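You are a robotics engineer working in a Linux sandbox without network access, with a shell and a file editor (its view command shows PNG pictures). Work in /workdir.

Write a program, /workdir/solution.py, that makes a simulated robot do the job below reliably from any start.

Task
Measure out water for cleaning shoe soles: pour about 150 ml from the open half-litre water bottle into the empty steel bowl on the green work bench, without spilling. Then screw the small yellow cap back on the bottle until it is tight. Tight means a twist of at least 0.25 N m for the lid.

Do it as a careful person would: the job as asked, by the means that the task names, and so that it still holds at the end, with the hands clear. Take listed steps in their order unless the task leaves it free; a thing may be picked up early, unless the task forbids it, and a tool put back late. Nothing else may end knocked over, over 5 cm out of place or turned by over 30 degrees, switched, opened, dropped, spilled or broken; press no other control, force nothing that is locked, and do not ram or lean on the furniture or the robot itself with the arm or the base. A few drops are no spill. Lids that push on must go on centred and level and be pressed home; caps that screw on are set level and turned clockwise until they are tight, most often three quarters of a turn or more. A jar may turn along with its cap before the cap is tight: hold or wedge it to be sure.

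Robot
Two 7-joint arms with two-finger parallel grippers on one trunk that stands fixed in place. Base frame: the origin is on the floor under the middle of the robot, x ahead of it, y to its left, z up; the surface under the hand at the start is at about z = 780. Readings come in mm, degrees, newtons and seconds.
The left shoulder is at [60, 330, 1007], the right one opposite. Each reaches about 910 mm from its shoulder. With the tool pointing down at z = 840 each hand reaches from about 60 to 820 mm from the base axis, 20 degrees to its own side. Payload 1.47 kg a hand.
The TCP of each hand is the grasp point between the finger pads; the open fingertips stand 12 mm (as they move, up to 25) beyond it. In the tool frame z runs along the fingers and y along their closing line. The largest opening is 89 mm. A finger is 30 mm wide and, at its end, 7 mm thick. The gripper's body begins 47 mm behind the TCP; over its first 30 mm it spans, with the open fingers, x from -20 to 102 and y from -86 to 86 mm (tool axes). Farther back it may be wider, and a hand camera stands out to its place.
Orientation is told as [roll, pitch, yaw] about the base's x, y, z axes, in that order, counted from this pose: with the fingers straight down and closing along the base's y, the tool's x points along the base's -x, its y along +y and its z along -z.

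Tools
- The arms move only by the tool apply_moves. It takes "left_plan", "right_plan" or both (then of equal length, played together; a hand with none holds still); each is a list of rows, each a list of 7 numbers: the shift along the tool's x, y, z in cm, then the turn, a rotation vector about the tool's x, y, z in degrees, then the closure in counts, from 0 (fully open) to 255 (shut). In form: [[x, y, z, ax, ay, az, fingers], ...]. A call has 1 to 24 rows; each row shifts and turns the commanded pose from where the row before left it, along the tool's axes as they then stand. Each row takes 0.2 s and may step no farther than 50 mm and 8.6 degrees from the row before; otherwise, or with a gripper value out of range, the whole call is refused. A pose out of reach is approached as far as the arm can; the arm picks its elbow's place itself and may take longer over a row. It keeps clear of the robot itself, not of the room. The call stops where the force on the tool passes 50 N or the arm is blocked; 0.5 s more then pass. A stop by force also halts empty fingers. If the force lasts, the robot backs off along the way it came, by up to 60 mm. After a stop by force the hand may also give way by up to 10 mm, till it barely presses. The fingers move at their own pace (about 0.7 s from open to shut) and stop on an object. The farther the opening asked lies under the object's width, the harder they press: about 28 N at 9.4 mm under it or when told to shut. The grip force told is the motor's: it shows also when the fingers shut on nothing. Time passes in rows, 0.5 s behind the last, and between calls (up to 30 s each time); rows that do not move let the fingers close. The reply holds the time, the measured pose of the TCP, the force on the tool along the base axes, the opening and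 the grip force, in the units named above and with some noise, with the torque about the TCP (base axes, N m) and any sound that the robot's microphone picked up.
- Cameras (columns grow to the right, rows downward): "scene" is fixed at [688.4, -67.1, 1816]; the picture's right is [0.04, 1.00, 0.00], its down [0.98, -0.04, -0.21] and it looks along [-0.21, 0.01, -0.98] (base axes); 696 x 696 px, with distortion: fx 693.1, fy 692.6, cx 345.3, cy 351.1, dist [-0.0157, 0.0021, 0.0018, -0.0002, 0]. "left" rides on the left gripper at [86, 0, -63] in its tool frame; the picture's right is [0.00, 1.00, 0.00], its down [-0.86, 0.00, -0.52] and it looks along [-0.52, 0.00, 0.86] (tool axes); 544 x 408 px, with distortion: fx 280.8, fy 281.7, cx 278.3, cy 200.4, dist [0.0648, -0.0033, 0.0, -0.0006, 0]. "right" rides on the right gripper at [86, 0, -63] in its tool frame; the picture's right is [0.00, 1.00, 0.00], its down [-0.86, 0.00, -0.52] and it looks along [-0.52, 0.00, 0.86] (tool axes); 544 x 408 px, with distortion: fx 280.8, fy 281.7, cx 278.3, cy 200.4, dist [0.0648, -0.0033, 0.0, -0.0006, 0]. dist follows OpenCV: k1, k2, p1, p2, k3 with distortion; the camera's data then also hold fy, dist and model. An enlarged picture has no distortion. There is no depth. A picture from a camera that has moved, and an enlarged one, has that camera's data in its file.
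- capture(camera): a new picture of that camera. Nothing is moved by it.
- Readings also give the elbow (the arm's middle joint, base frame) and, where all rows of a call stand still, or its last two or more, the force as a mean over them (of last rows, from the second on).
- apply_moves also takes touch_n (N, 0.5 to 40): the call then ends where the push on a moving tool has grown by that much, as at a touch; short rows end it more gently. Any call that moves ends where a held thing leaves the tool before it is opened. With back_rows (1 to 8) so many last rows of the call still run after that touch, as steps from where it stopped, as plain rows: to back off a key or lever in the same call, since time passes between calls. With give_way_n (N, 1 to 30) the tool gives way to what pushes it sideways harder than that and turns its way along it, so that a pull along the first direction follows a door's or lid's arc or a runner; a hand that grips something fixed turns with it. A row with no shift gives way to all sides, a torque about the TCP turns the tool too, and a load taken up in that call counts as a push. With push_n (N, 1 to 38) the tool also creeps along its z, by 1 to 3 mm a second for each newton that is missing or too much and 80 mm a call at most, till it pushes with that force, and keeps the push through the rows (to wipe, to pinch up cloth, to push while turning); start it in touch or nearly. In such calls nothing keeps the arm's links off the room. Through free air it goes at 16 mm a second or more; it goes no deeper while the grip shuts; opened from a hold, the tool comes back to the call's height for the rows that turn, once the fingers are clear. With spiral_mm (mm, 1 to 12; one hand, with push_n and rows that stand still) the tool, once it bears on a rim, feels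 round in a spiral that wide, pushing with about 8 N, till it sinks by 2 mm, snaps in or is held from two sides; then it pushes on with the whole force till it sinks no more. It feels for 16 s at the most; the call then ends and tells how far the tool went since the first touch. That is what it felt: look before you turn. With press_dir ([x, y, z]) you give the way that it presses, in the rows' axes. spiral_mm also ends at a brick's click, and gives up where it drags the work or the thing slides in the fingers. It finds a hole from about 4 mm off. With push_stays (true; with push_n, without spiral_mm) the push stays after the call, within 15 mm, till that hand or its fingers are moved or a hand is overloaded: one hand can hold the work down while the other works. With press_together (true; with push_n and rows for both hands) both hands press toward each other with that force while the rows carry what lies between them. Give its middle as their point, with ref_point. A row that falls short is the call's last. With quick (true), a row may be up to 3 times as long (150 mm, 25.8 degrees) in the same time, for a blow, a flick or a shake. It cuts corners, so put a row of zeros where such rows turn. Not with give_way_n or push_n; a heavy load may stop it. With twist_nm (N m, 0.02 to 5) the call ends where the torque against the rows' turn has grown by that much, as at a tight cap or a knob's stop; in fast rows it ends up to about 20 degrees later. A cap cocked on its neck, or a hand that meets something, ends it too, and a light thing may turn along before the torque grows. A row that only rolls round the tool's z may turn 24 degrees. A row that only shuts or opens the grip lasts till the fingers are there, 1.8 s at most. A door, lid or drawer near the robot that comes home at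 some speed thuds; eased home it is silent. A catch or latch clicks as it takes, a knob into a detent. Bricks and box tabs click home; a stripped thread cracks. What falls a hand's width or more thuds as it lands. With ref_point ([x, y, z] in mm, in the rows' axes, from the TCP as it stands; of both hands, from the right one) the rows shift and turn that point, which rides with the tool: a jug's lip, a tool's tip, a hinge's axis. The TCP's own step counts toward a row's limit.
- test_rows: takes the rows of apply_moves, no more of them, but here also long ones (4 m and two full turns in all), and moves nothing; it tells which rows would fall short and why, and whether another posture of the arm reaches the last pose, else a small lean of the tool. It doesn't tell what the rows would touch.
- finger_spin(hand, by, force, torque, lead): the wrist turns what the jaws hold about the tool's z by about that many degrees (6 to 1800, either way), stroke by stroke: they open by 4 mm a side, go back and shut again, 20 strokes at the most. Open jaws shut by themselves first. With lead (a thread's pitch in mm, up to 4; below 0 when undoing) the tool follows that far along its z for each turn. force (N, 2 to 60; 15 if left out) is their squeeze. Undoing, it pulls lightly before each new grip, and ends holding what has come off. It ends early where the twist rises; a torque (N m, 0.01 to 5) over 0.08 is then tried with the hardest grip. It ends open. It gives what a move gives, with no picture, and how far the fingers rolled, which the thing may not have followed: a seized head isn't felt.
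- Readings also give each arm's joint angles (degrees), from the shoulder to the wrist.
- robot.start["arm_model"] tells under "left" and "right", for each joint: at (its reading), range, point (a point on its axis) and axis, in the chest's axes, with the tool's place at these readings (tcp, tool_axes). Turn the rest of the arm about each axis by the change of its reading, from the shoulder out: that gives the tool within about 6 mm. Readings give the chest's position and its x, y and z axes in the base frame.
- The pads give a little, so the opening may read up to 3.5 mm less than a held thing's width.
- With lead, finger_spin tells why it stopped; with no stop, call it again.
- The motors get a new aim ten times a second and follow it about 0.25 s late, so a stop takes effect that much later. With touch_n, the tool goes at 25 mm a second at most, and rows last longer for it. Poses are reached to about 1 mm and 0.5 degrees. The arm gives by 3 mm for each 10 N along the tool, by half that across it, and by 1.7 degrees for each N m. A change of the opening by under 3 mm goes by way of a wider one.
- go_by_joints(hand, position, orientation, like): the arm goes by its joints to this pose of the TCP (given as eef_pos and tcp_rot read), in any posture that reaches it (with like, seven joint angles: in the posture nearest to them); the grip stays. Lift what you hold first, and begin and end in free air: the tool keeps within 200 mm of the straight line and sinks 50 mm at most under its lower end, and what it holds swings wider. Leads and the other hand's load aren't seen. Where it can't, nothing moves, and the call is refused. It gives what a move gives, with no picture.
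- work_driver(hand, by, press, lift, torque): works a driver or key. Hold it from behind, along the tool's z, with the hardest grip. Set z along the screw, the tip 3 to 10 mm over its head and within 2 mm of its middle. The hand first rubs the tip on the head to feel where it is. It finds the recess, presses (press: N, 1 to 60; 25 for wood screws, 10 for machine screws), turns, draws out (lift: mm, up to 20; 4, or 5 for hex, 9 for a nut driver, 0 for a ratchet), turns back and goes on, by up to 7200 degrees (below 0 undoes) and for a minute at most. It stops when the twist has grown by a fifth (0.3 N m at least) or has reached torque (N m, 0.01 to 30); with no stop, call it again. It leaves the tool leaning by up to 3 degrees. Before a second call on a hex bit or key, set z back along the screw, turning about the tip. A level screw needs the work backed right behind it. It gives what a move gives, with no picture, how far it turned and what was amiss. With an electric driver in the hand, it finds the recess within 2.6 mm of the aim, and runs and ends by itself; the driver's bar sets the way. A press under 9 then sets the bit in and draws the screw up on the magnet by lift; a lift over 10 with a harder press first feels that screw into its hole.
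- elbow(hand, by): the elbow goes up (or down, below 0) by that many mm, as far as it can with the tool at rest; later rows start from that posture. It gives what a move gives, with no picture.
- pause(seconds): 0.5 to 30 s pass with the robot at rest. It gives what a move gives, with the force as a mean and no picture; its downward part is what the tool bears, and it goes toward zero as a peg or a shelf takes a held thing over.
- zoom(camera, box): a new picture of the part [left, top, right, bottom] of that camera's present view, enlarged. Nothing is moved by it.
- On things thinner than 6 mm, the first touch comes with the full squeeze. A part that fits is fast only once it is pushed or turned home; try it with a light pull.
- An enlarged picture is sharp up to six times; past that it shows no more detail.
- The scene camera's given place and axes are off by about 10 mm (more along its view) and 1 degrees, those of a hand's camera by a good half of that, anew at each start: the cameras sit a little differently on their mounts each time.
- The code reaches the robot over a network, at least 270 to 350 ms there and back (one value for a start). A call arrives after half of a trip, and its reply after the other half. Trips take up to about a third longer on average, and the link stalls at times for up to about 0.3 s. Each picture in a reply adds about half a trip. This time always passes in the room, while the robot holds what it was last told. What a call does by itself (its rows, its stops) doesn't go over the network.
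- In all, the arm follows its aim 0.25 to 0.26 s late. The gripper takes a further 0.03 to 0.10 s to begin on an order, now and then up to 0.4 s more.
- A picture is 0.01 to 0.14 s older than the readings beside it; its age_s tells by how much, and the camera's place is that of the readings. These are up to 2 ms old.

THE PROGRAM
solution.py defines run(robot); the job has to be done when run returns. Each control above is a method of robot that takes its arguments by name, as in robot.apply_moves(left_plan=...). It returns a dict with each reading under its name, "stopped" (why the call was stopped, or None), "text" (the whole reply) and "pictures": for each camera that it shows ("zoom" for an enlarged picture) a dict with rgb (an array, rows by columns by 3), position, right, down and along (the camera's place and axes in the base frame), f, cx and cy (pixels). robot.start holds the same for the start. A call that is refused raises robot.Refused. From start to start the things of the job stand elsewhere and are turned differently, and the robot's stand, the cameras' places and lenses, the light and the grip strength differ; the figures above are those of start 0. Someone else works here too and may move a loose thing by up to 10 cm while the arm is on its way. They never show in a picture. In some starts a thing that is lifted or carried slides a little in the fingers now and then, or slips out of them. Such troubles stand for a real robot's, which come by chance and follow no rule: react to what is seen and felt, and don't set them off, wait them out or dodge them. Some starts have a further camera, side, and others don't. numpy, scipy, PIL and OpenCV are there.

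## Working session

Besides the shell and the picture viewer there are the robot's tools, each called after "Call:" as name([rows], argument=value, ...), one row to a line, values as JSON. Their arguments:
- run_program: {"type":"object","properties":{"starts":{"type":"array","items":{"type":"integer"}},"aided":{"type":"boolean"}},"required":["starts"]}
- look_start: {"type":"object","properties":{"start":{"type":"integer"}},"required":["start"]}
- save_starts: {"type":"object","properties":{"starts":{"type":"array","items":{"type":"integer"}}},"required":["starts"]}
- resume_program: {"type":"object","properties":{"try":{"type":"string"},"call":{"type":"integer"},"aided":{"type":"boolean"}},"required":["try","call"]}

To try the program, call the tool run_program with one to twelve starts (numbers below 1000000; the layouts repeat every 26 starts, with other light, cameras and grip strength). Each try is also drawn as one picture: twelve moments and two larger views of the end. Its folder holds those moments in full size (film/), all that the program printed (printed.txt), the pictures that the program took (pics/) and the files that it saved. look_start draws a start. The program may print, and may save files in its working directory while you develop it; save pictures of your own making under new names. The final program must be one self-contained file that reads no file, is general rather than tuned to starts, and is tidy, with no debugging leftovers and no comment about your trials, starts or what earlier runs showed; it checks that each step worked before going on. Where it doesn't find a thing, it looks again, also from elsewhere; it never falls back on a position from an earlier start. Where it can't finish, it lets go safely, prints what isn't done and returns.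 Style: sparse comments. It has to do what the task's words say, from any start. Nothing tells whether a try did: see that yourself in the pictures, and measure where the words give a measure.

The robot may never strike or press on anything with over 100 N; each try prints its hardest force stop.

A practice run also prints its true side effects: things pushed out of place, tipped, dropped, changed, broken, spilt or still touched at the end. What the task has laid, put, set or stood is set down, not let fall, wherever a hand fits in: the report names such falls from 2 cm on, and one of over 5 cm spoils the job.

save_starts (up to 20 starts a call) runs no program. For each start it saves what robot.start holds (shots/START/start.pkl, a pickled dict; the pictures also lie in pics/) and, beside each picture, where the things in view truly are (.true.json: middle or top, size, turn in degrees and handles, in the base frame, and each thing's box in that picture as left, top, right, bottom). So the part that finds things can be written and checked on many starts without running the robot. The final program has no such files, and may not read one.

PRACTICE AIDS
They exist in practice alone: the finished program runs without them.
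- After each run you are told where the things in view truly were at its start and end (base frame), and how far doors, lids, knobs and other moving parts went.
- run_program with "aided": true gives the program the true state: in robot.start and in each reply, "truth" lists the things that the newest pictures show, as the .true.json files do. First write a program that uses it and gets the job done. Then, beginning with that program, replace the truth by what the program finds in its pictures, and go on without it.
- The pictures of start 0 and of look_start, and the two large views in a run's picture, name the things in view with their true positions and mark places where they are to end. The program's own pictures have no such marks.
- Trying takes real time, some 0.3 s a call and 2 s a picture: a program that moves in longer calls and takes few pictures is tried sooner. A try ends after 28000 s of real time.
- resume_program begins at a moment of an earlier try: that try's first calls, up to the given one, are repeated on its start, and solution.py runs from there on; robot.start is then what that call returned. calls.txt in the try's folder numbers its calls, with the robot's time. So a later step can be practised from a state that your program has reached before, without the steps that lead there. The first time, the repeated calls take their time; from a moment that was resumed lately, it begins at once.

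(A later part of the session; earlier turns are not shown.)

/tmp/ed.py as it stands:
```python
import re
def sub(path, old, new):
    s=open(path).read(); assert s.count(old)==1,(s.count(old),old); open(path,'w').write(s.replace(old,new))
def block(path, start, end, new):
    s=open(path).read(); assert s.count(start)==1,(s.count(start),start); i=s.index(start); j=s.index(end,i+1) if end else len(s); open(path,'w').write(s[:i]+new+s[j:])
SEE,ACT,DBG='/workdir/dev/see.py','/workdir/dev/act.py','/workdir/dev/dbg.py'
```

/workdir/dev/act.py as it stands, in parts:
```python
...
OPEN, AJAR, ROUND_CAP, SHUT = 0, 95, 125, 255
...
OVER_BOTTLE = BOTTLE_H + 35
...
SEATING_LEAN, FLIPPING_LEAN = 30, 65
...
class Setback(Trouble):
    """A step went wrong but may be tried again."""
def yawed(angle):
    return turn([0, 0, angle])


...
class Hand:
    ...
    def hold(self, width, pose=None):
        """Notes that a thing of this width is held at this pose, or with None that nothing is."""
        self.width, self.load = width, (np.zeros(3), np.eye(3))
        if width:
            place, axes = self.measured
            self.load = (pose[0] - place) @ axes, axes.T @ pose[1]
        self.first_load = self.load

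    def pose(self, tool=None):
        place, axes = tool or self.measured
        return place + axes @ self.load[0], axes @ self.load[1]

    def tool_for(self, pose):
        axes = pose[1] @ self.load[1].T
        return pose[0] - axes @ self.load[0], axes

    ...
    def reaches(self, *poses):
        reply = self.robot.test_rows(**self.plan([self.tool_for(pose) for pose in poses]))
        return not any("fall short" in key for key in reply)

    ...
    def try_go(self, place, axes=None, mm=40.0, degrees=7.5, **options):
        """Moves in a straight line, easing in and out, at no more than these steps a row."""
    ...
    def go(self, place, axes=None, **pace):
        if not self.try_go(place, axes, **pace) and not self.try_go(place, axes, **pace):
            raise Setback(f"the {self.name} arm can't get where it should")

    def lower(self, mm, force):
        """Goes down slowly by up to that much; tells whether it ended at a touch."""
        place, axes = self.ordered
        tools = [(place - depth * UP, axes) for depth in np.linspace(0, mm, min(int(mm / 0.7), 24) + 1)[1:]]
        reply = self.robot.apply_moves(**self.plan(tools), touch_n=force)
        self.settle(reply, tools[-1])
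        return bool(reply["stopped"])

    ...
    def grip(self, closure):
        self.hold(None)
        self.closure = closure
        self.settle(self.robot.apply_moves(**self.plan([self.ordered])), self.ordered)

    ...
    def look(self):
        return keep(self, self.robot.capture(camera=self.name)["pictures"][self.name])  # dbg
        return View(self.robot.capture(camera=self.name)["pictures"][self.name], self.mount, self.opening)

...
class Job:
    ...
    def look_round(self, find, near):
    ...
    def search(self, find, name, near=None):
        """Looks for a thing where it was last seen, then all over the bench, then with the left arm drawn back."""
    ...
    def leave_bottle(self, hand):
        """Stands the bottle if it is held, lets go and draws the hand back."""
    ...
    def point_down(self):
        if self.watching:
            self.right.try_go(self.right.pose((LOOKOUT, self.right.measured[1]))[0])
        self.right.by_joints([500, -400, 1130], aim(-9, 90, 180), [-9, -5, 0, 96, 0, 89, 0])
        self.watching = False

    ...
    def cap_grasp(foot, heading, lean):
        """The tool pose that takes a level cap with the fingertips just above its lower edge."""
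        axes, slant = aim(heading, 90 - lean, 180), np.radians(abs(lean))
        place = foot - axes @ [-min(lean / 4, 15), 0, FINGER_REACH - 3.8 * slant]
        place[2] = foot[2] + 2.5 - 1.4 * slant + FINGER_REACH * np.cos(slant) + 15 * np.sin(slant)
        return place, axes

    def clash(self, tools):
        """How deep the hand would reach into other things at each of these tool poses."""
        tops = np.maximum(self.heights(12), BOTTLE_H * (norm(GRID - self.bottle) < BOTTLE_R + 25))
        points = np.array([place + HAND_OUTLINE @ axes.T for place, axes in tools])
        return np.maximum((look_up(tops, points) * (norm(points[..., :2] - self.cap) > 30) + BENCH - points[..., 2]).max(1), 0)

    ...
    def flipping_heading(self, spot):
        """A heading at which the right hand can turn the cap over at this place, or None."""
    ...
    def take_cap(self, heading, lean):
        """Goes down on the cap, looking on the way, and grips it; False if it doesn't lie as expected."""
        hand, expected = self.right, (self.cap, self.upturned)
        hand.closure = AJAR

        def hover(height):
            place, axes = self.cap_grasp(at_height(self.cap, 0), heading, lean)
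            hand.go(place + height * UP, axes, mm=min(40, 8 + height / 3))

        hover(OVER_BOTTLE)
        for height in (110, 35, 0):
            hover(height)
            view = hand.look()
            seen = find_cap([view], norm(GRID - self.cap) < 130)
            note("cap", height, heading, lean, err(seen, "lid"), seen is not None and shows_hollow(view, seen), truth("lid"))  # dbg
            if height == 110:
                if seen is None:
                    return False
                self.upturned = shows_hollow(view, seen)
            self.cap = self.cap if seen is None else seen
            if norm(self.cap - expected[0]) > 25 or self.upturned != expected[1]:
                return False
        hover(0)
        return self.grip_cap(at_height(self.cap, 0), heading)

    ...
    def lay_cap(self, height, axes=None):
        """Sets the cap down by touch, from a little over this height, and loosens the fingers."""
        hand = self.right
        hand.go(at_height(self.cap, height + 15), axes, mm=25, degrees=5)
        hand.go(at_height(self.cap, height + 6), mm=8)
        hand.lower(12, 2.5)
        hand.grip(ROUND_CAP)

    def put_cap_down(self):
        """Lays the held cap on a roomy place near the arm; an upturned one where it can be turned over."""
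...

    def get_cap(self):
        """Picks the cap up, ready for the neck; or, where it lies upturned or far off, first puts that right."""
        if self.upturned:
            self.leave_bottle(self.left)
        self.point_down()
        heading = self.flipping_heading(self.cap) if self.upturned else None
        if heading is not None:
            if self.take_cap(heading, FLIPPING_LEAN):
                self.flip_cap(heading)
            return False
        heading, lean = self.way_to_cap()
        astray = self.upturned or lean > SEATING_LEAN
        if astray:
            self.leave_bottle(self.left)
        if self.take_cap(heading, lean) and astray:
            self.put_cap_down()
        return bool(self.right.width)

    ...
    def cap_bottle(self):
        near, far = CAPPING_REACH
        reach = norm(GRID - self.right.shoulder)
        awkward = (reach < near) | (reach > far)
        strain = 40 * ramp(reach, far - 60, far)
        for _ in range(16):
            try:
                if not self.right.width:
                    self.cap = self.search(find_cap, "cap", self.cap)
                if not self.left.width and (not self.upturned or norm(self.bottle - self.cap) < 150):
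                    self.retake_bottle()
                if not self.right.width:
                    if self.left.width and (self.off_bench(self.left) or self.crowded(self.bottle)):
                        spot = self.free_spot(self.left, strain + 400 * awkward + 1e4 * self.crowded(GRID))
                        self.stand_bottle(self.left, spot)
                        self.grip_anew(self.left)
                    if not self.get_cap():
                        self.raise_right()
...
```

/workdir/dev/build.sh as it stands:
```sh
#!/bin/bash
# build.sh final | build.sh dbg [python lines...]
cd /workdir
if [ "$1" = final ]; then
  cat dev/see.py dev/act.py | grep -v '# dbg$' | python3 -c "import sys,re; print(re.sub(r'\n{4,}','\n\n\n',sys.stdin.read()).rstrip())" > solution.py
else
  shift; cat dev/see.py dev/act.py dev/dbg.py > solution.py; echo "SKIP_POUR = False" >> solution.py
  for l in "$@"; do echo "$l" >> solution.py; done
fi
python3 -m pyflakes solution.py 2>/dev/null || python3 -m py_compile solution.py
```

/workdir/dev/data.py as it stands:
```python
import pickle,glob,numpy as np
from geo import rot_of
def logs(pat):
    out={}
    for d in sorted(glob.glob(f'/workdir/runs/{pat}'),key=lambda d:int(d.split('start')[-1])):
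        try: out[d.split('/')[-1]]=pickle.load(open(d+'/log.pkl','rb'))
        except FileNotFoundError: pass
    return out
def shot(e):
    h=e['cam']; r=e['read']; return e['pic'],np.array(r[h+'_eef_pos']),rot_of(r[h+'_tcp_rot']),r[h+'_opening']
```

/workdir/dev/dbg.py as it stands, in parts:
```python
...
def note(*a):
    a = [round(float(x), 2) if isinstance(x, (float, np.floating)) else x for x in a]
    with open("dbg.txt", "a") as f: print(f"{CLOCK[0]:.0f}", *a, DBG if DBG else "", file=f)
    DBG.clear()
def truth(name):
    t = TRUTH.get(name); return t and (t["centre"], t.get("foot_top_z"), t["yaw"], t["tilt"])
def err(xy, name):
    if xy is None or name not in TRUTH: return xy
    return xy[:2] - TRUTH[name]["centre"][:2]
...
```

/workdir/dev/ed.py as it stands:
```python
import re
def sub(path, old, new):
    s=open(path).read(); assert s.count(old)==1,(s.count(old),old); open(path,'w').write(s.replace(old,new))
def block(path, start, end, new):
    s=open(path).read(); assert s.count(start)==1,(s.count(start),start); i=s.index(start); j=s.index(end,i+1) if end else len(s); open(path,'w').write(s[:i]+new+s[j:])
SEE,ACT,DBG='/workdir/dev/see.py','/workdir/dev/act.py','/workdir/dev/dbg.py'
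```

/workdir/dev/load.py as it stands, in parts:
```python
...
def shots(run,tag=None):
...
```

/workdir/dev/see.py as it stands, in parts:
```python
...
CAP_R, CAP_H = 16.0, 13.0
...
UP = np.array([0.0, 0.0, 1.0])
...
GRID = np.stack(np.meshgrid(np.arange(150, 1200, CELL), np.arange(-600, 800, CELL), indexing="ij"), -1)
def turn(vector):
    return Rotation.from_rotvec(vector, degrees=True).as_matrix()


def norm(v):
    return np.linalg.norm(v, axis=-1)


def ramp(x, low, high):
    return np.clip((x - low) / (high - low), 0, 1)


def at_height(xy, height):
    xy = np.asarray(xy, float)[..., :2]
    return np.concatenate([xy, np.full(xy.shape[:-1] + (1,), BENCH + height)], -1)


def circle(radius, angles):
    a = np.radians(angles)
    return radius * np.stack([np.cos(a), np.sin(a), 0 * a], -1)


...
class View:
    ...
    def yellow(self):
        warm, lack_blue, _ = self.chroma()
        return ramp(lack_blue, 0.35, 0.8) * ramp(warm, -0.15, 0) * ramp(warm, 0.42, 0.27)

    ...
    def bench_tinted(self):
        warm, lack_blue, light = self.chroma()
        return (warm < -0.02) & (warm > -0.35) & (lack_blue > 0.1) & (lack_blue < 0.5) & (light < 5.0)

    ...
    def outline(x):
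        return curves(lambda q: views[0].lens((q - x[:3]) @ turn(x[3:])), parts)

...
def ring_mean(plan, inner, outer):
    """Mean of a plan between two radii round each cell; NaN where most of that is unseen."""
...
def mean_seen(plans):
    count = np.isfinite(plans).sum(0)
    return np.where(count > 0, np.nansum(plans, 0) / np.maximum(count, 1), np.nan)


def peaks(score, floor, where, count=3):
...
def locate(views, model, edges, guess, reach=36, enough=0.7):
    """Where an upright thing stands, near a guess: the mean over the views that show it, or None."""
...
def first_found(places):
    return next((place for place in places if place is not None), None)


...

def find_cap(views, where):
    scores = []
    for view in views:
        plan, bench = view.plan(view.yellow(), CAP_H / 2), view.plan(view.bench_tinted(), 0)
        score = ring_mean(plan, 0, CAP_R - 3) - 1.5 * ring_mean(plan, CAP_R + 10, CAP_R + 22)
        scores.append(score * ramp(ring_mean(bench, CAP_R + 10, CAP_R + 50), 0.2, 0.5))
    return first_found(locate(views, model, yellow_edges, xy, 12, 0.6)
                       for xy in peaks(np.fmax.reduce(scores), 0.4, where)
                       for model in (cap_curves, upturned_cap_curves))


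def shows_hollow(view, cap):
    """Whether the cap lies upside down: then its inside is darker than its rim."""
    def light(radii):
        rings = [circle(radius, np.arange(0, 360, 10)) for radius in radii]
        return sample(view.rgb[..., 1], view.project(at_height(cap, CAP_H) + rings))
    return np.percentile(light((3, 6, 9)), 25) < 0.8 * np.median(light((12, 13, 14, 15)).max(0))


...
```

View /workdir/view/s.jpg

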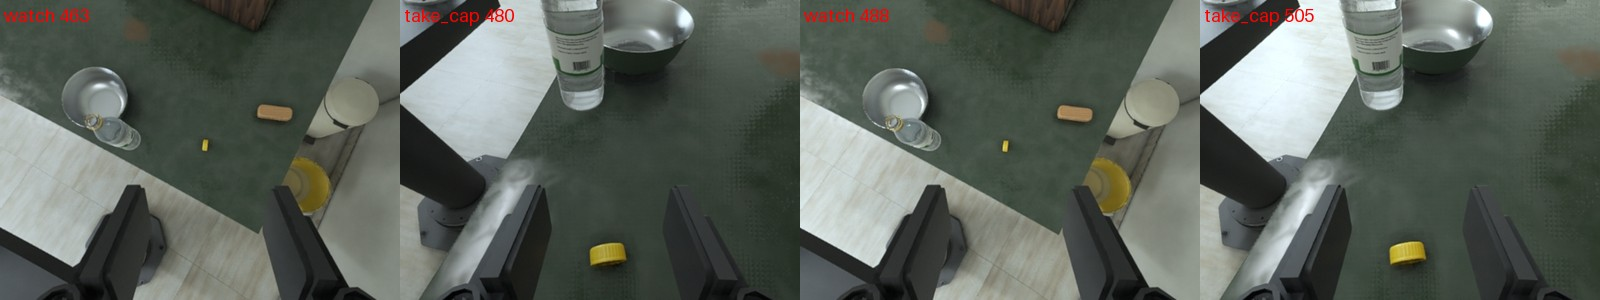

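```bash
cd /workdir && awk '$1>=138 && $1<=168' runs/023_start58/trace.txt | sed 's/L .*R /R /' | cut -c1-150; awk '$1>=138 && $1<=168' runs/023_start58/dbg.txt | cut -c1-260; python3 - <<'E'
import sys; sys.path.insert(0,'/workdir/dev')
from load import *; from sheet import sheet
S=[e for e in shots('023_start58','take_cap flip_cap') if 120<e['t']<185]
for e in S: print(e['tag'],e['t'],np.round(e['q']))
E
grep -n "" runs/023_start58/calls.txt | awk 'NR>=84 && NR<=96' | cut -c1-200
```

```text
138 apply r R [ 665 -162  814] [0.3 0.3 0.1] 31.8 
141 apply r R [ 665 -161  809] [ 1.2 -0.1  0.5] 31.8 
142 apply r R [ 665 -162  809] [ 0.1  0.4 -0.5] 45.8 
142      [('bottle', [586.0, 21.0, 886.0], 0), ('lid', [669.0, -180.0, 796.0], 90)]
148 apply r R [ 673 -194  809] [-0.5 -0.4 -0.4] 45.8 
148      [('bottle', [586.0, 21.0, 886.0], 0), ('lid', [669.0, -180.0, 796.0], 90)]
150 apply r R [ 674 -194  809] [-0.6 -0.5  0.1] 31.6 
151 apply r R [ 674 -195  829] [ 0.2 -0.3 -0.9] 31.6 
157 apply r R [ 673 -168  836] [-0.8  1.4 15. ] 0.0 
158 apply r R [ 670 -172  843] [ 0.6 -0.1  1.5] 0.0 
161 go_by  R [ 540 -280 1300] [0.4 0.1 0.2] 0.0 
163 apply r R [ 570 -240 1300] [-0.5  0.7 -0.6] 0.0 
163      [('bottle', [586.0, 21.0, 886.0], 0)]
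166 apply r R [ 468 -380 1261] [-0.1  0.5 -0.6] 0.0 
166      [('bottle', [586.0, 21.0, 886.0], 0)]
167 apply l R [ 469 -379 1261] [-0.3 -0.1 -0.2] 0.0 
142 on side [ 665.2 -161.5  809.1] ([669.0, -180.0, 796.0], [777.0, 815.0], -167.0, 90) 
148 swung [ 673.3 -194.2  809.4] ([669.0, -180.0, 796.0], [777.0, 815.0], -167.0, 90) 
157 off right [ 4.6  3.  13.7] {} 
158 off right [  -3.2   -3.4 -185. ] {'stopped': 'stopped in row 4 (right hand): the held thing left the tool; the commanded pose is now the measured one'} 
166 search cap [ 677.  -183.8] [3.  0.2] [0.59, 0.57, 0.59, 0.57, 0.7]
take_cap 121.3 [ -10.   60.    6.   64.   54.   90. -127.]
take_cap 124.1 [ -10.   64.    6.   62.   53.   89. -129.]
flip_cap 141.9 [ 44.  48. -30.  81.  -4.  59. -79.]
flip_cap 147.6 [  -4.   52.    3.   74.   43.   74. -125.]
take_cap 183.3 [ -11.   54.    6.   62.   54.   94. -121.]
84:84 167.1 s apply_moves
85:85 169.3 s apply_moves
86:86 170.4 s apply_moves
87:87 171.4 s apply_moves
88:88 173.6 s go_by_joints
89:89 173.9 s test_rows
90:90 174.2 s test_rows
91:91 177.8 s apply_moves
92:92 181.3 s apply_moves
93:93 183.3 s apply_moves
94:94 183.7 s capture
95:95 186.1 s apply_moves
96:96 188.8 s go_by_joints
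```

```bash
cd /workdir && python3 - <<'E'
import sys; sys.path.insert(0,'dev')
from ed import *
block(SEE,'''def find_cap(views, where):''','''def shows_hollow(''','''def yellow_spots(views, where):
    scores = []
    for view in views:
        plan, bench = view.plan(view.yellow(), CAP_H / 2), view.plan(view.bench_tinted(), 0)
        score = ring_mean(plan, 0, CAP_R - 3) - 1.5 * ring_mean(plan, CAP_R + 10, CAP_R + 22)
        scores.append(score * ramp(ring_mean(bench, CAP_R + 10, CAP_R + 50), 0.2, 0.5))
    return peaks(np.fmax.reduce(scores), 0.35, where)


def find_cap(views, where):
    return first_found(locate(views, model, yellow_edges, xy, 12, 0.6)
                       for xy in yellow_spots(views, where) for model in (cap_curves, upturned_cap_curves))


def find_cap_on_side(views, where):
    """The middle of a yellow spot of about the cap's size, whatever its outline."""
    plan = np.nan_to_num(mean_seen([view.plan(view.yellow(), CAP_R) for view in views]))
    for xy in yellow_spots(views, where):
        near = norm(GRID - xy) < 2.5 * CAP_R
        if plan[near].any():
            return np.average(GRID[near], 0, plan[near])


''')
block(ACT,'''        hover(OVER_BOTTLE)
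''','''            self.cap = self.cap if seen is None else seen''','''        hover(OVER_BOTTLE)
        for height in (110, 35, 0):
            hover(height)
            view, near = hand.look(), norm(GRID - self.cap) < 130
            seen = find_cap([view], near)
            note("cap", height, heading, lean, err(seen, "lid"), seen is not None and shows_hollow(view, seen), truth("lid"))  # dbg
            if height == 110 and seen is None:
                seen = find_cap_on_side([view], near)
                if seen is not None and norm(seen - self.cap) < 25:
                    self.cap = seen
                    self.topple_cap(heading, lean)
                return False
            if height == 110:
                self.upturned = shows_hollow(view, seen)
''')
sub(ACT,'''        hand.go(at_height(self.cap, height + 15), axes, mm=25, degrees=5)
        hand.go(at_height(self.cap, height + 6), mm=8)
        hand.lower(12, 2.5)
''','''        hand.try_go(at_height(self.cap, height + 20), axes, mm=25, degrees=5)
        hand.try_go(at_height(self.cap, height + 6), mm=8, touch_n=2.5)
        hand.lower(12, 2.5)
''')
sub(ACT,'''    def get_cap(self):''','''    def topple_cap(self, heading, lean):
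        """Takes a cap that stands on its side, however it is turned, and leans it over till it lies flat."""
        hand, middle = self.right, at_height(self.cap, CAP_R)
        hand.try_go(*self.cap_grasp(at_height(self.cap, 38), heading, lean), mm=25)
        if hand.try_go(*self.cap_grasp(at_height(self.cap, 8), heading, lean), mm=8, touch_n=2.5):
            hand.grip(SHUT)
            note("topple", hand.opening, err(self.cap, "lid"), truth("lid"))  # dbg
            if hand.opening > CAP_H - 5:
                hand.hold(hand.opening, (middle, yawed(heading)))
                hand.try_go(middle + 15 * UP, mm=8)
                leans = [yawed(heading) @ turn([aside, np.copysign(32, lean - 31), 0]) for aside in (30, -30)]
                self.lay_cap(CAP_R, min(leans, key=lambda axes: (
                    self.clash([hand.tool_for((middle, axes))])[0], not hand.reaches((middle, axes)))))
        hand.grip(AJAR)
        hand.try_go(*self.cap_grasp(at_height(self.cap, 90), heading, lean))
        note("toppled", hand.look() and truth("lid"))  # dbg

    def get_cap(self):''')
sub(ACT,'''                if not self.right.width:
                    self.cap = self.search(find_cap, "cap", self.cap)
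''','''                if self.right.width and self.upturned:
                    self.put_cap_down()
                if not self.right.width:
                    seen = self.look_round(find_cap, self.cap)
                    self.cap = self.search(find_cap_on_side, "cap", self.cap) if seen is None else seen
''')
open(DBG,'a').write('''def SIDE_TEST(yaws):
    """stands the cap on its side several times, turned by these angles, and lets the program recover"""
    Job.pour = lambda self: None
    def experiment(job):
        if not yaws: return
        yaw = yaws.pop(0); hand = job.right
        job.upturned = True; job.leave_bottle(job.left); job.put_cap_down(); job.point_down(); h = job.flipping_heading(job.cap); job.upturned = False
        job.take_cap(h, FLIPPING_LEAN); p, a = hand.pose(); hand.hold(hand.width, (p + CAP_H / 2 * UP, a))
        hand.go(at_height(job.cap, 40), yawed(h) @ turn([0, 90, 0])); job.lay_cap(CAP_R, yawed(h - yaw) @ turn([0, 90, 0]))
        note("stood", h - yaw, hand.look() and truth("lid")); hand.grip(AJAR); hand.try_go(hand.measured[0] + 60 * UP); hand.try_go(*job.cap_grasp(at_height(job.cap, 90), h, 0))
        raise Setback("test")
    globals()["EXPERIMENT"] = experiment
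''')
E
dev/build.sh dbg "SIDE_TEST([0,45,75])"
```

```text
(no output)
```

Call:
run_program(starts=[54,61], aided=true)

```text
start 54: the program ran to its end; ended at 1065 s after 583 calls; force stops 0; side effects: none; picture: runs/024_start54/film.png
truly, at the start (base frame, mm): water bottle middle [846.0, 141.0, 886.0], turned 156.0 degrees; steel water bowl middle [893.0, 307.0, 813.0], turned 67.0 degrees
truly, at the end (base frame, mm): water bottle middle [670.0, -169.0, 886.0], turned 135.0 degrees; steel water bowl middle [893.0, 307.0, 813.0], turned 67.0 degrees; lid middle [670.0, -169.0, 990.0], turned -136.0 degrees
truly, parts that move: right bench drawer slides from 0 (shut) to 330 (open) mm: 0 at the start, 0 to 0 on the way, 0 at the end; middle bench drawer slides from 0 (shut) to 330 (open) mm: 0 at the start, 0 to 0 on the way, 0 at the end; right small cupboard door turns from 0 (shut) to 112 (open) degrees: 0 at the start, 0 to 0 on the way, 0 at the end; left small cupboard door turns from 0 (shut) to 112 (open) degrees: 0 at the start, 0 to 0 on the way, 0 at the end
Trying again: test.
Trying again: test.
Trying again: test.
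The cap is screwed down tight.

start 61: the program ran to its end; ended at 1052 s after 583 calls; force stops 0; side effects: none; picture: runs/024_start61/film.png
truly, at the start (base frame, mm): water bottle middle [858.0, 50.0, 886.0], turned -83.0 degrees; steel water bowl middle [743.0, 485.0, 813.0], turned 170.0 degrees
truly, at the end (base frame, mm): water bottle middle [860.0, 52.0, 886.0], turned -84.0 degrees; steel water bowl middle [743.0, 485.0, 813.0], turned 170.0 degrees; lid middle [703.0, -252.0, 786.0], turned -142.0 degrees
truly, parts that move: right bench drawer slides from 0 (shut) to 330 (open) mm: 0 at the start, 0 to 0 on the way, 0 at the end; right small cupboard door turns from 0 (shut) to 112 (open) degrees: 0 at the start, 0 to 0 on the way, 0 at the end; left small cupboard door turns from 0 (shut) to 112 (open) degrees: 0 at the start, 0 to 0 on the way, 0 at the end; middle bench drawer slides from 0 (shut) to 330 (open) mm: 0 at the start, 0 to 0 on the way, 0 at the end
Trying again: test.
Trying again: test.
Trying again: test.
Not done: screwing the cap on, because the cap won't go on.
```

```bash
cd /workdir; python3 dev/sum.py '024*'; for s in 54 61; do echo == $s; grep -E '^[0-9]+ (stood|topple|toppled|cap 110|flipped|off)' runs/024_start$s/dbg.txt | grep -v twist | sed -E 's/\[7[0-9.]+, [78][0-9.]+\], //; s/\.0,/,/g' | cut -c1-115; done
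```

```text
54 L2 findbottle capNone@159 capNone@199 capNone@238 flip findbottle OFFr@472 findbottle capNone@514 capNone@592 flip findbottle OFFr@739 OFFr@748 findbottle capNone@790 flip findbottle c13 seat7.0 spin266/0.4 spin1/0.4 gap0.85
61 L9 findbottle capNone@163 capNone@203 capNone@244 flip findbottle flip findbottle OFFr@592 OFFr@601 findbottle flip findbottle OFFr@831 OFFr@841 findbottle capNone@883 capNone@923 flip OFFr@1046
== 54
39 cap 110 17.42 12 [1.1 1.4] False ([720, -130, 786.0], -90, 0) [1, 0.98]
92 cap 110 95.98 65 [-1.   1.5] False ([690, -264, 786.0], -101, 0) [1.0]
115 stood 95.98 ([697, -263, 796.0], 6, 90) 
159 cap 110 6.33 0 None False ([697, -263, 796.0], 6, 90) [0.23, 0.32]
165 topple 12.5 [ 1.6 -0.4] ([697, -262, 796.0], 6, 90) 
181 toppled ([687, -258, 796.0], -162, 90) 
199 cap 110 7.05 0 None False ([687, -258, 796.0], -162, 90) [0.73, 0.25, 0.32]
205 topple 12.8 [ 2.8 -0. ] ([686, -257, 796.0], -173, 90) 
220 toppled ([682, -250, 796.0], -164, 90) 
238 cap 110 7.88 0 None False ([682, -250, 796.0], -164, 90) [0.7, 0.3, 0.34]
244 topple 12.9 [-0.2  0.6] ([684, -250, 796.0], -172, 89) 
260 toppled ([682, -239, 786.0], -132, 180) 
278 cap 110 8.91 0 [-0.4  0.3] True ([682, -239, 786.0], -132, 180) [1, 1.0]
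310 cap 110 98.88 65 [-0.8  0.6] True ([682, -239, 786.0], -132, 180) [1, 0.45, 1.0]
355 flipped [ 680.9 -229.   809.2] ([683, -240, 786.0], 158, 0) 
396 cap 110 8.58 0 [1.5 1. ] False ([683, -240, 786.0], 158, 0) [1.0]
445 cap 110 95.98 65 [-1.1  0.8] False ([689, -263, 786.0], 156, 0) [1.0]
469 stood 50.98 ([688, -263, 796.0], 143, 90) 
472 off right [ -0.8  -0.7 -35.3] {'right hand out of reach, approached as f': 'row 2 (row 2: the arm is stretched;
514 cap 110 6.44 0 None False ([688, -263, 796.0], 143, 90) [0.43, 0.43]
521 topple 12.5 [-7.3  0.2] ([697, -264, 796.0], -174, 90) 
536 toppled ([696, -251, 786.0], -126, 180) 
554 cap 110 7.63 0 [0.3 0.2] True ([696, -251, 786.0], -126, 180) [1, 1.0]
586 cap 110 97.6 65 [-1.   0.2] True ([696, -251, 786.0], -126, 180) [1, 0.57, 1.0]
630 flipped [ 694.6 -241.7  809.1] ([696, -252, 786.0], 133, 0) 
671 cap 110 7.35 0 [1.6 0.5] False ([696, -252, 786.0], 133, 0) [1.0]
721 cap 110 95.62 65 [-1.1  1.6] False ([690, -268, 786.0], 131, 0) [0.98]
739 off right [-7.5  8.4  2. ] {'right hand out of reach, approached as f': 'row 13 (row 13: the arm is stretched; 
745 stood 20.62 ([694, -271, 796.0], 145, 89) 
748 off right [ -1.9  -0.7 -25.6] {'right hand out of reach, approached as f': 'row 2 (row 2: the arm is stretched;
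790 cap 110 5.66 0 None False ([694, -271, 796.0], 145, 89) [0.41, 0.39]
796 topple 12.8 [-8.1 -0.8] ([704, -271, 796.0], -175, 90) 
812 toppled ([705, -259, 786.0], -129, 180) 
830 cap 110 6.71 6 [-0.1 -0. ] True ([705, -259, 786.0], -129, 180) [1, 1.0]
861 cap 110 96.88 65 [-0.  1.] True ([705, -259, 786.0], -129, 180) [1, 0.61]
905 flipped [ 703.  -249.7  809.2] ([704, -262, 786.0], 121, 0) 
948 cap 110 6.28 6 [1.9 0.8] False ([704, -262, 786.0], 121, 0) [1.0]
== 61
45 cap 110 12.98 6 [-0.3  0.1] False ([720, -180, 786.0], -90, 0) [1, 0.95]
96 cap 110 95.62 65 [-0.3 -0.4] False ([690, -267, 786.0], -97, 0) [0.98]
118 stood 95.62 ([690, -267, 796.0], -175, 90) 
163 cap 110 5.81 0 None False ([690, -267, 796.0], -175, 90) [0.27, 0.3]
169 topple 13.2 [-0.3 -1.1] ([690, -267, 796.0], -174, 90) 
185 toppled ([689, -259, 796.0], -170, 90) 
203 cap 110 6.53 0 None False ([689, -259, 796.0], -170, 90) [0.77, 0.27, 0.32]
210 topple 13.2 [ 1.1 -0.6] ([688, -259, 796.0], -174, 90) 
226 toppled ([683, -253, 796.0], -159, 90) 
244 cap 110 7.05 0 None False ([683, -253, 796.0], -159, 90) [0.8, 0.27, 0.36]
250 topple 13.0 [-0.  -0.4] ([683, -253, 796.0], -173, 90) 
266 toppled ([681, -243, 786.0], -138, 180) 
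284 cap 110 8.2 0 [-2.  -0.5] True ([681, -243, 786.0], -138, 180) [1, 0.95]
316 cap 110 98.11 65 [-0.  -0.1] True ([681, -243, 786.0], -138, 180) [1, 0.61]
360 flipped [ 679.4 -230.9  809.1] ([685, -272, 786.0], -164, 180) 
401 cap 110 5.31 0 [-0.9 -0.5] True ([685, -272, 786.0], -164, 180) [0.98]
433 cap 110 95.38 65 [ 0.4 -0.2] True ([685, -272, 786.0], -164, 180) [1, 0.57, 0.98]
478 flipped [ 685.1 -261.1  809.6] ([688, -269, 786.0], 177, 0) 
520 cap 110 5.7 0 [-0.1 -0.5] False ([688, -269, 786.0], 177, 0) [1.0]
572 cap 110 95.26 65 [-0.1 -0.2] False ([690, -271, 786.0], 176, 0) [0.98]
592 off right [-3.7 -1.  13.3] {'right hand out of reach, approached as f': 'row 1 (row 1: the arm is stretched; sh
598 stood 50.26 ([702, -250, 786.0], 168, 180) 
601 off right [ -2.    0.5 -45. ] {'right hand out of reach, approached as f': 'row 2 (row 2: the arm is stretched;
644 cap 110 7.11 0 [-0.8 -0.5] True ([702, -250, 786.0], 168, 180) [0.98]
676 cap 110 97.29 65 [-0.  -0.4] True ([702, -250, 786.0], 168, 180) [1, 0.59, 1.0]
719 flipped [ 702.4 -239.   810.6] ([705, -249, 786.0], -130, 0) 
761 cap 110 7.33 0 [ 0.7 -0.2] False ([705, -249, 786.0], -130, 0) [0.98]
813 cap 110 95.26 65 [-0.1  0.1] False ([690, -270, 786.0], -132, 0) [0.95]
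831 off right [-9.3  9.9  0.9] {'right hand out of reach, approached as f': 'row 13 (row 13: the arm is stretched; 
838 stood 20.26 ([695, -274, 796.0], 145, 90) 
841 off right [ -1.   -0.8 -43. ] {'right hand out of reach, approached as f': 'row 2 (row 2: the arm is stretched;
883 cap 110 5.29 0 None False ([695, -274, 796.0], 145, 90) [0.39, 0.39]
889 topple 12.9 [-8.5 -1.3] ([704, -274, 796.0], -176, 90) 
905 toppled ([705, -266, 796.0], -174, 90) 
923 cap 110 5.76 0 None False ([705, -266, 796.0], -174, 90) [0.7, 0.27, 0.39]
929 topple 12.9 [1.2 0.3] ([705, -267, 796.0], -174, 90) 
945 toppled ([705, -257, 786.0], 171, 180) 
963 cap 110 6.64 0 [-1.8 -0.9] True ([705, -257, 786.0], 171, 180) [1, 0.98]
994 cap 110 96.67 65 [ 0.6 -0.4] True ([705, -257, 786.0], 171, 180) [1, 0.61]
1040 flipped [ 704.9 -246.2  809.2] ([703, -252, 786.0], -142, 0) 
1046 off right [ -2.2   0.2 -10.3] {'right hand out of reach, approached as f': 'row 3 (row 3: the arm is stretched
```

```bash
cd /workdir && python3 - <<'E'
import sys; sys.path.insert(0,'dev')
from ed import *
block(ACT,'''    def topple_cap(self''','''    def get_cap(self):''','''    def topple_cap(self, heading, lean):
        """Squares up a cap that stands on its side between the fingers, then leans or pushes it over."""
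        hand = self.right

        def hover(height, aside=0):
            foot = at_height(self.cap, height) + circle(aside, heading + 90)
            return hand.try_go(*self.cap_grasp(foot, heading, lean), mm=8, touch_n=4)

        if hover(38) and hover(8):
            hand.grip(SHUT)
            note("topple", hand.opening, err(self.cap, "lid"), truth("lid"))  # dbg
            if hand.opening > 1.6 * CAP_R:
                hand.hold(hand.opening, (at_height(self.cap, CAP_R), yawed(heading)))
                hand.try_go(at_height(self.cap, CAP_R + 20), mm=8)
                self.lay_cap(CAP_R, yawed(heading) @ turn([0, np.copysign(45, lean - 20), 0]))
            else:
                hand.grip(AJAR)
                hover(20)
                hover(20, 44)
        hand.try_go(hand.measured[0] + 80 * UP)
        note("toppled", hand.look() and truth("lid"))  # dbg

''')
sub(DBG,'''        yaw = yaws.pop(0); hand = job.right
''','''        yaw = yaws.pop(0); hand = job.right; job.way_to_cap = lambda f=Job.way_to_cap: (f(job)[0] + yaw, f(job)[1])
''')
sub(DBG,"job.lay_cap(CAP_R, yawed(h - yaw) @ turn([0, 90, 0]))","job.lay_cap(CAP_R)")
sub(DBG,'note("stood", h - yaw,','note("stood", h,')
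E
dev/build.sh dbg "SIDE_TEST([0,80])"
```

```text
(no output)
```

Call:
run_program(starts=[54,55], aided=true)

```text
start 54: the program ran to its end; ended at 592 s after 313 calls; force stops 0; side effects: none; picture: runs/025_start54/film.png
truly, at the start (base frame, mm): water bottle middle [846.0, 141.0, 886.0], turned 156.0 degrees; steel water bowl middle [893.0, 307.0, 813.0], turned 67.0 degrees
truly, at the end (base frame, mm): water bottle middle [672.0, -166.0, 886.0], turned 136.0 degrees; steel water bowl middle [893.0, 307.0, 813.0], turned 67.0 degrees; lid middle [672.0, -166.0, 990.0], turned -58.0 degrees
truly, parts that move: right bench drawer slides from 0 (shut) to 330 (open) mm: 0 at the start, 0 to 0 on the way, 0 at the end; middle bench drawer slides from 0 (shut) to 330 (open) mm: 0 at the start, 0 to 0 on the way, 0 at the end; right small cupboard door turns from 0 (shut) to 112 (open) degrees: 0 at the start, 0 to 0 on the way, 0 at the end; left small cupboard door turns from 0 (shut) to 112 (open) degrees: 0 at the start, 0 to 0 on the way, 0 at the end
Trying again: test.
Trying again: test.
The cap is screwed down tight.

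start 55: the program ran to its end; ended at 816 s after 449 calls; force stops 0; side effects: none; picture: runs/025_start55/film.png
truly, at the start (base frame, mm): water bottle middle [672.0, 14.0, 886.0], turned 158.0 degrees; steel water bowl middle [772.0, 251.0, 813.0], turned -71.0 degrees
truly, at the end (base frame, mm): water bottle middle [670.0, -141.0, 886.0], turned 139.0 degrees; steel water bowl middle [772.0, 251.0, 813.0], turned -71.0 degrees; lid middle [670.0, -141.0, 990.0], turned -79.0 degrees; sole brush middle [764.0, -280.0, 797.0], turned -70.0 degrees
truly, parts that move: right bench drawer slides from 0 (shut) to 330 (open) mm: 0 at the start, 0 to 0 on the way, 0 at the end; right small cupboard door turns from 0 (shut) to 112 (open) degrees: 0 at the start, 0 to 0 on the way, 0 at the end
Trying again: test.
Trying again: test.
The cap is screwed down tight.
```

```bash
cd /workdir; python3 dev/sum.py '025*'; for s in 54 55; do echo == $s; grep -E '^[0-9]+ (stood|topple|toppled|flipped|off)' runs/025_start$s/dbg.txt | grep -v twist | sed -E 's/\[7[0-9.]+, [78][0-9.]+\], //; s/\.0,/,/g' | cut -c1-115; done; dev/build.sh dbg
```

```text
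54 L2 findbottle capNone@157 capNone@229 flip findbottle findbottle capNone@429 c13 seat7.0 spin265/0.4 spin2/0.4 gap0.83
55 L3 c13 findbottle capNone@191 capNone@452 flip findbottle findbottle capNone@657 c13 seat7.6 spin265/0.4 spin1/0.4 gap0.68
== 54
112 stood 95.98 ([697, -262, 796.0], 6, 90) 
166 topple 12.7 [1.2 0. ] ([697, -262, 796.0], 6, 90) 
173 toppled ([694, -242, 786.0], 87, 180) 
268 flipped [ 692.6 -233.1  808.9] ([694, -245, 786.0], -75, 0) 
382 stood 95.98 ([688, -264, 796.0], 6, 90) 
438 topple 32.9 [-0.4  1.2] ([688, -264, 796.0], 6, 90) 
450 toppled ([690, -279, 786.0], -81, 0) 
== 55
142 stood 63.81 ([686, -285, 796.0], -26, 90) 
200 topple 12.7 [-2.7 -1.1] ([689, -285, 796.0], 2, 90) 
208 toppled ([687, -266, 786.0], 85, 180) 
491 flipped [ 695.9 -283.7  810.2] ([691, -292, 786.0], -109, 0) 
608 stood 63.45 ([689, -293, 796.0], -26, 90) 
666 topple 32.9 [-0.1 -0.6] ([689, -293, 796.0], -28, 90) 
680 toppled ([681, -303, 786.0], -98, 0) 
```

Call:
run_program(starts=[64,65,66,67,68,69,70,71], aided=true)

```text
start 64: the program ran to its end; ended at 289 s after 100 calls; force stops 0; side effects: none; picture: runs/026_start64/film.png
truly, at the start (base frame, mm): water bottle middle [749.0, -129.0, 886.0], turned 44.0 degrees; steel water bowl middle [711.0, 262.0, 813.0], turned 53.0 degrees; lid middle [470.0, -130.0, 786.0], turned -90.0 degrees
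truly, at the end (base frame, mm): water bottle middle [510.0, 80.0, 886.0], turned 49.0 degrees; steel water bowl middle [711.0, 262.0, 813.0], turned 53.0 degrees; lid middle [510.0, 80.0, 990.0], turned 17.0 degrees; sole brush middle [650.0, -283.0, 797.0], turned -70.0 degrees
truly, parts that move: right small cupboard door turns from 0 (shut) to 112 (open) degrees: 0 at the start, 0 to 0 on the way, 0 at the end; left small cupboard door turns from 0 (shut) to 112 (open) degrees: 0 at the start, 0 to 0 on the way, 0 at the end
Poured 147 ml by weight.
The cap is screwed down tight.

start 65: the program ran to its end; ended at 309 s after 109 calls; force stops 0; side effects: none; picture: runs/026_start65/film.png
truly, at the start (base frame, mm): water bottle middle [631.0, -111.0, 886.0], turned -161.0 degrees; steel water bowl middle [736.0, 297.0, 813.0], turned 125.0 degrees
truly, at the end (base frame, mm): water bottle middle [624.0, -18.0, 886.0], turned -157.0 degrees; steel water bowl middle [736.0, 299.0, 813.0], turned 125.0 degrees; lid middle [624.0, -18.0, 990.0], turned 19.0 degrees; sole brush middle [791.0, -330.0, 797.0], turned -70.0 degrees
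truly, parts that move: right bench drawer slides from 0 (shut) to 330 (open) mm: 0 at the start, 0 to 0 on the way, 0 at the end; right small cupboard door turns from 0 (shut) to 112 (open) degrees: 0 at the start, 0 to 0 on the way, 0 at the end; middle bench drawer slides from 0 (shut) to 330 (open) mm: 0 at the start, 0 to 0 on the way, 0 at the end; left small cupboard door turns from 0 (shut) to 112 (open) degrees: 0 at the start, 0 to 0 on the way, 0 at the end
Poured 151 ml by weight.
The cap is screwed down tight.

start 66: the program ran to its end; ended at 394 s after 148 calls; force stops 0; side effects: none; picture: runs/026_start66/film.png
truly, at the start (base frame, mm): water bottle middle [693.0, -99.0, 886.0], turned -108.0 degrees; steel water bowl middle [706.0, 151.0, 813.0], turned 2.0 degrees
truly, at the end (base frame, mm): water bottle middle [698.0, -219.0, 886.0], turned -106.0 degrees; steel water bowl middle [706.0, 151.0, 813.0], turned 2.0 degrees; lid middle [698.0, -219.0, 990.0], turned -3.0 degrees
truly, parts that move: right bench drawer slides from 0 (shut) to 330 (open) mm: 0 at the start, 0 to 0 on the way, 0 at the end; right small cupboard door turns from 0 (shut) to 112 (open) degrees: 0 at the start, 0 to 0 on the way, 0 at the end; left small cupboard door turns from 0 (shut) to 112 (open) degrees: 0 at the start, 0 to 0 on the way, 0 at the end; middle bench drawer slides from 0 (shut) to 330 (open) mm: 0 at the start, 0 to 0 on the way, 0 at the end
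Poured 157 ml by weight.
The cap is screwed down tight.

start 67: the program ran to its end; ended at 288 s after 108 calls; force stops 0; side effects: none; picture: runs/026_start67/film.png
truly, at the start (base frame, mm): water bottle middle [694.0, -12.0, 886.0], turned 103.0 degrees; steel water bowl middle [718.0, 250.0, 813.0], turned -26.0 degrees
truly, at the end (base frame, mm): water bottle middle [671.0, -145.0, 886.0], turned 92.0 degrees; steel water bowl middle [718.0, 250.0, 813.0], turned -26.0 degrees; lid middle [671.0, -145.0, 990.0], turned 5.0 degrees
truly, parts that move: right bench drawer slides from 0 (shut) to 330 (open) mm: 0 at the start, 0 to 0 on the way, 0 at the end; right small cupboard door turns from 0 (shut) to 112 (open) degrees: 0 at the start, 0 to 0 on the way, 0 at the end; middle bench drawer slides from 0 (shut) to 330 (open) mm: 0 at the start, 0 to 0 on the way, 0 at the end; left small cupboard door turns from 0 (shut) to 112 (open) degrees: 0 at the start, 0 to 0 on the way, 0 at the end
Poured 150 ml by weight.
The cap is screwed down tight.

start 68: the program ran to its end; ended at 341 s after 134 calls; force stops 0; side effects: none; picture: runs/026_start68/film.png
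truly, at the start (base frame, mm): water bottle middle [694.0, 107.0, 886.0], turned -93.0 degrees; steel water bowl middle [834.0, 335.0, 813.0], turned 73.0 degrees
truly, at the end (base frame, mm): water bottle middle [696.0, -212.0, 886.0], turned -106.0 degrees; steel water bowl middle [834.0, 335.0, 813.0], turned 73.0 degrees; lid middle [696.0, -212.0, 990.0], turned 0.0 degrees
truly, parts that move: right bench drawer slides from 0 (shut) to 330 (open) mm: 0 at the start, 0 to 0 on the way, 0 at the end; middle bench drawer slides from 0 (shut) to 330 (open) mm: 0 at the start, 0 to 0 on the way, 0 at the end; left small cupboard door turns from 0 (shut) to 112 (open) degrees: 0 at the start, 0 to 0 on the way, 0 at the end; right small cupboard door turns from 0 (shut) to 112 (open) degrees: 0 at the start, 0 to 0 on the way, 0 at the end
Poured 151 ml by weight.
The cap is screwed down tight.

start 69: the program ran to its end; ended at 363 s after 136 calls; force stops 0; side effects: none; picture: runs/026_start69/film.png
truly, at the start (base frame, mm): water bottle middle [781.0, 141.0, 886.0], turned 79.0 degrees; steel water bowl middle [926.0, 388.0, 813.0], turned -75.0 degrees
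truly, at the end (base frame, mm): water bottle middle [673.0, -171.0, 886.0], turned 45.0 degrees; steel water bowl middle [926.0, 388.0, 813.0], turned -75.0 degrees; lid middle [673.0, -171.0, 990.0], turned 0.0 degrees
truly, parts that move: right bench drawer slides from 0 (shut) to 330 (open) mm: 0 at the start, 0 to 0 on the way, 0 at the end; middle bench drawer slides from 0 (shut) to 330 (open) mm: 0 at the start, 0 to 0 on the way, 0 at the end; right small cupboard door turns from 0 (shut) to 112 (open) degrees: 0 at the start, 0 to 0 on the way, 0 at the end; left small cupboard door turns from 0 (shut) to 112 (open) degrees: 0 at the start, 0 to 0 on the way, 0 at the end
Poured 163 ml by weight.
The cap is screwed down tight.

start 70: the program ran to its end; ended at 393 s after 170 calls; force stops 0; side effects: none; picture: runs/026_start70/film.png
truly, at the start (base frame, mm): water bottle middle [852.0, -118.0, 886.0], turned 97.0 degrees; steel water bowl middle [747.0, 332.0, 813.0], turned 88.0 degrees
truly, at the end (base frame, mm): water bottle middle [697.0, -214.0, 886.0], turned 104.0 degrees; steel water bowl middle [747.0, 332.0, 813.0], turned 88.0 degrees; lid middle [697.0, -214.0, 990.0], turned -2.0 degrees
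truly, parts that move: right bench drawer slides from 0 (shut) to 330 (open) mm: 0 at the start, 0 to 0 on the way, 0 at the end; right small cupboard door turns from 0 (shut) to 112 (open) degrees: 0 at the start, 0 to 0 on the way, 0 at the end; middle bench drawer slides from 0 (shut) to 330 (open) mm: 0 at the start, 0 to 0 on the way, 0 at the end
Poured 141 ml by weight.
The cap is screwed down tight.

start 71: the program ran to its end; ended at 291 s after 99 calls; force stops 0; side effects: none; picture: runs/026_start71/film.png
truly, at the start (base frame, mm): water bottle middle [701.0, -175.0, 886.0], turned -3.0 degrees; steel water bowl middle [496.0, 241.0, 813.0], turned 180.0 degrees; lid middle [420.0, -280.0, 786.0], turned -90.0 degrees
truly, at the end (base frame, mm): water bottle middle [490.0, 62.0, 886.0], turned -6.0 degrees; steel water bowl middle [496.0, 241.0, 813.0], turned 180.0 degrees; lid middle [490.0, 62.0, 990.0], turned 27.0 degrees; sole brush middle [784.0, -380.0, 797.0], turned -70.0 degrees; right small cupboard door middle [824.0, -119.0, 1002.0], turned to 0.0 degrees (shut 0.0, open 112.0)
truly, parts that move: left small cupboard door turns from 0 (shut) to 112 (open) degrees: 0 at the start, 0 to 0 on the way, 0 at the end; right small cupboard door turns from 0 (shut) to 112 (open) degrees: 0 at the start, 0 to 0 on the way, 0 at the end; right bench drawer slides from 0 (shut) to 330 (open) mm: 0 at the start, 0 to 0 on the way, 0 at the end; middle bench drawer slides from 0 (shut) to 330 (open) mm: 0 at the start, 0 to 0 on the way, 0 at the end
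Poured 156 ml by weight.
The cap is screwed down tight.
```

```bash
cd /workdir; python3 dev/sum.py '026*'; for s in 64 65 66 67 68 69 70 71; do echo "== $s" $(grep -E '^[0-9]+ pour' runs/026_start$s/dbg.txt | awk '{printf "| %.1f t%.0f w%.0f ",$3,$4,$5}'); done; dev/build.sh final; wc solution.py; awk 'length>120{print FILENAME": "FNR": "length}' solution.py; ls runs/026_start65
```

```text
64 L12 st(h110,x90) c13 w4.13 p100 p134 p152 w2.69 c13 seat6.7 spin265/0.4 spin2/0.4 gap0.77
65 L13 st(h110,x90) c13 slid-5,-8,5@50 w4.11 p100 p135 p148 slid-7,-16,9@161 w2.63 c13 seat7.3 spin265/0.4 spin2/0.4 gap0.76
66 L14 st(h110,x90) c13 w4.14 p101 p139 p145 w2.6 c13 c13 neckNone@261 seat2.8 spiral2.8 c13 neckNone@308 neckNone@310 seat4.0 spiral5.8 OFFr@336 spin265/0.4 spin2/0.4 gap0.36 OFFr@381
67 L15 st(h110,x90) c13 w4.17 p93 p144 w2.7 c13 c13 seat7.3 spin265/0.4 spin2/0.4 gap0.46
68 L16 st(h110,x90) c13 w4.12 p102 p128 p145 w2.64 c13 c13 slid-3,-17,0@227 slid-3,-26,5@242 seat-1.6 spiral5.6 spin265/0.4 spin2/0.4 gap0.5 OFFr@328
69 L17 st(h110,x90) c13 w4.07 p98 p130 p158 w2.47 c13 c13 slid-3,-14,4@232 slid13,-30,0@240 loose loose loose seat7.1 spin265/0.4 spin1/0.4 gap0.58
70 L18 c13 slid5,-14,0@36 slid-1,-27,0@40 findbottle st(h110,x90) c13 slid-2,-15,0@86 w4.08 p91 p136 p146 w2.7 c13 c13 neckNone@328 seat6.7 spin266/0.4 spin2/0.4 gap0.67 OFFr@381
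71 L19 st(h110,x90) c13 w4.12 p105 p136 p153 w2.59 c13 seat0.3 spiral6.5 spin255/0.4 spin1/0.4 gap0.47
== 64 | 83.1 t100 w100 | 84.8 t134 w134 | 85.6 t149 w154
== 65 | 83.2 t102 w100 | 84.9 t135 w136 | 85.6 t148 w149
== 66 | 83.1 t96 w103 | 84.5 t129 w141 | 85.1 t136 w145
== 67 | 82.9 t94 w92 | 84.7 t135 w149
== 68 | 83.2 t99 w104 | 84.6 t123 w129 | 85.3 t144 w144
== 69 | 83.4 t106 w98 | 85.1 t133 w132 | 85.8 t156 w161
== 70 | 83.3 t104 w88 | 85.2 t140 w140 | 85.8 t153 w145
== 71 | 83.2 t100 w108 | 84.6 t131 w137 | 85.3 t149 w153
 1428  7731 66357 solution.py
solution.py: 387: 121
solution.py: 680: 124
solution.py: 1131: 127
solution.py: 1321: 122
calls.txt
dbg.txt
film
film.png
map_011.png
pics
printed.txt
shots.pkl
solution.py
trace.txt
```

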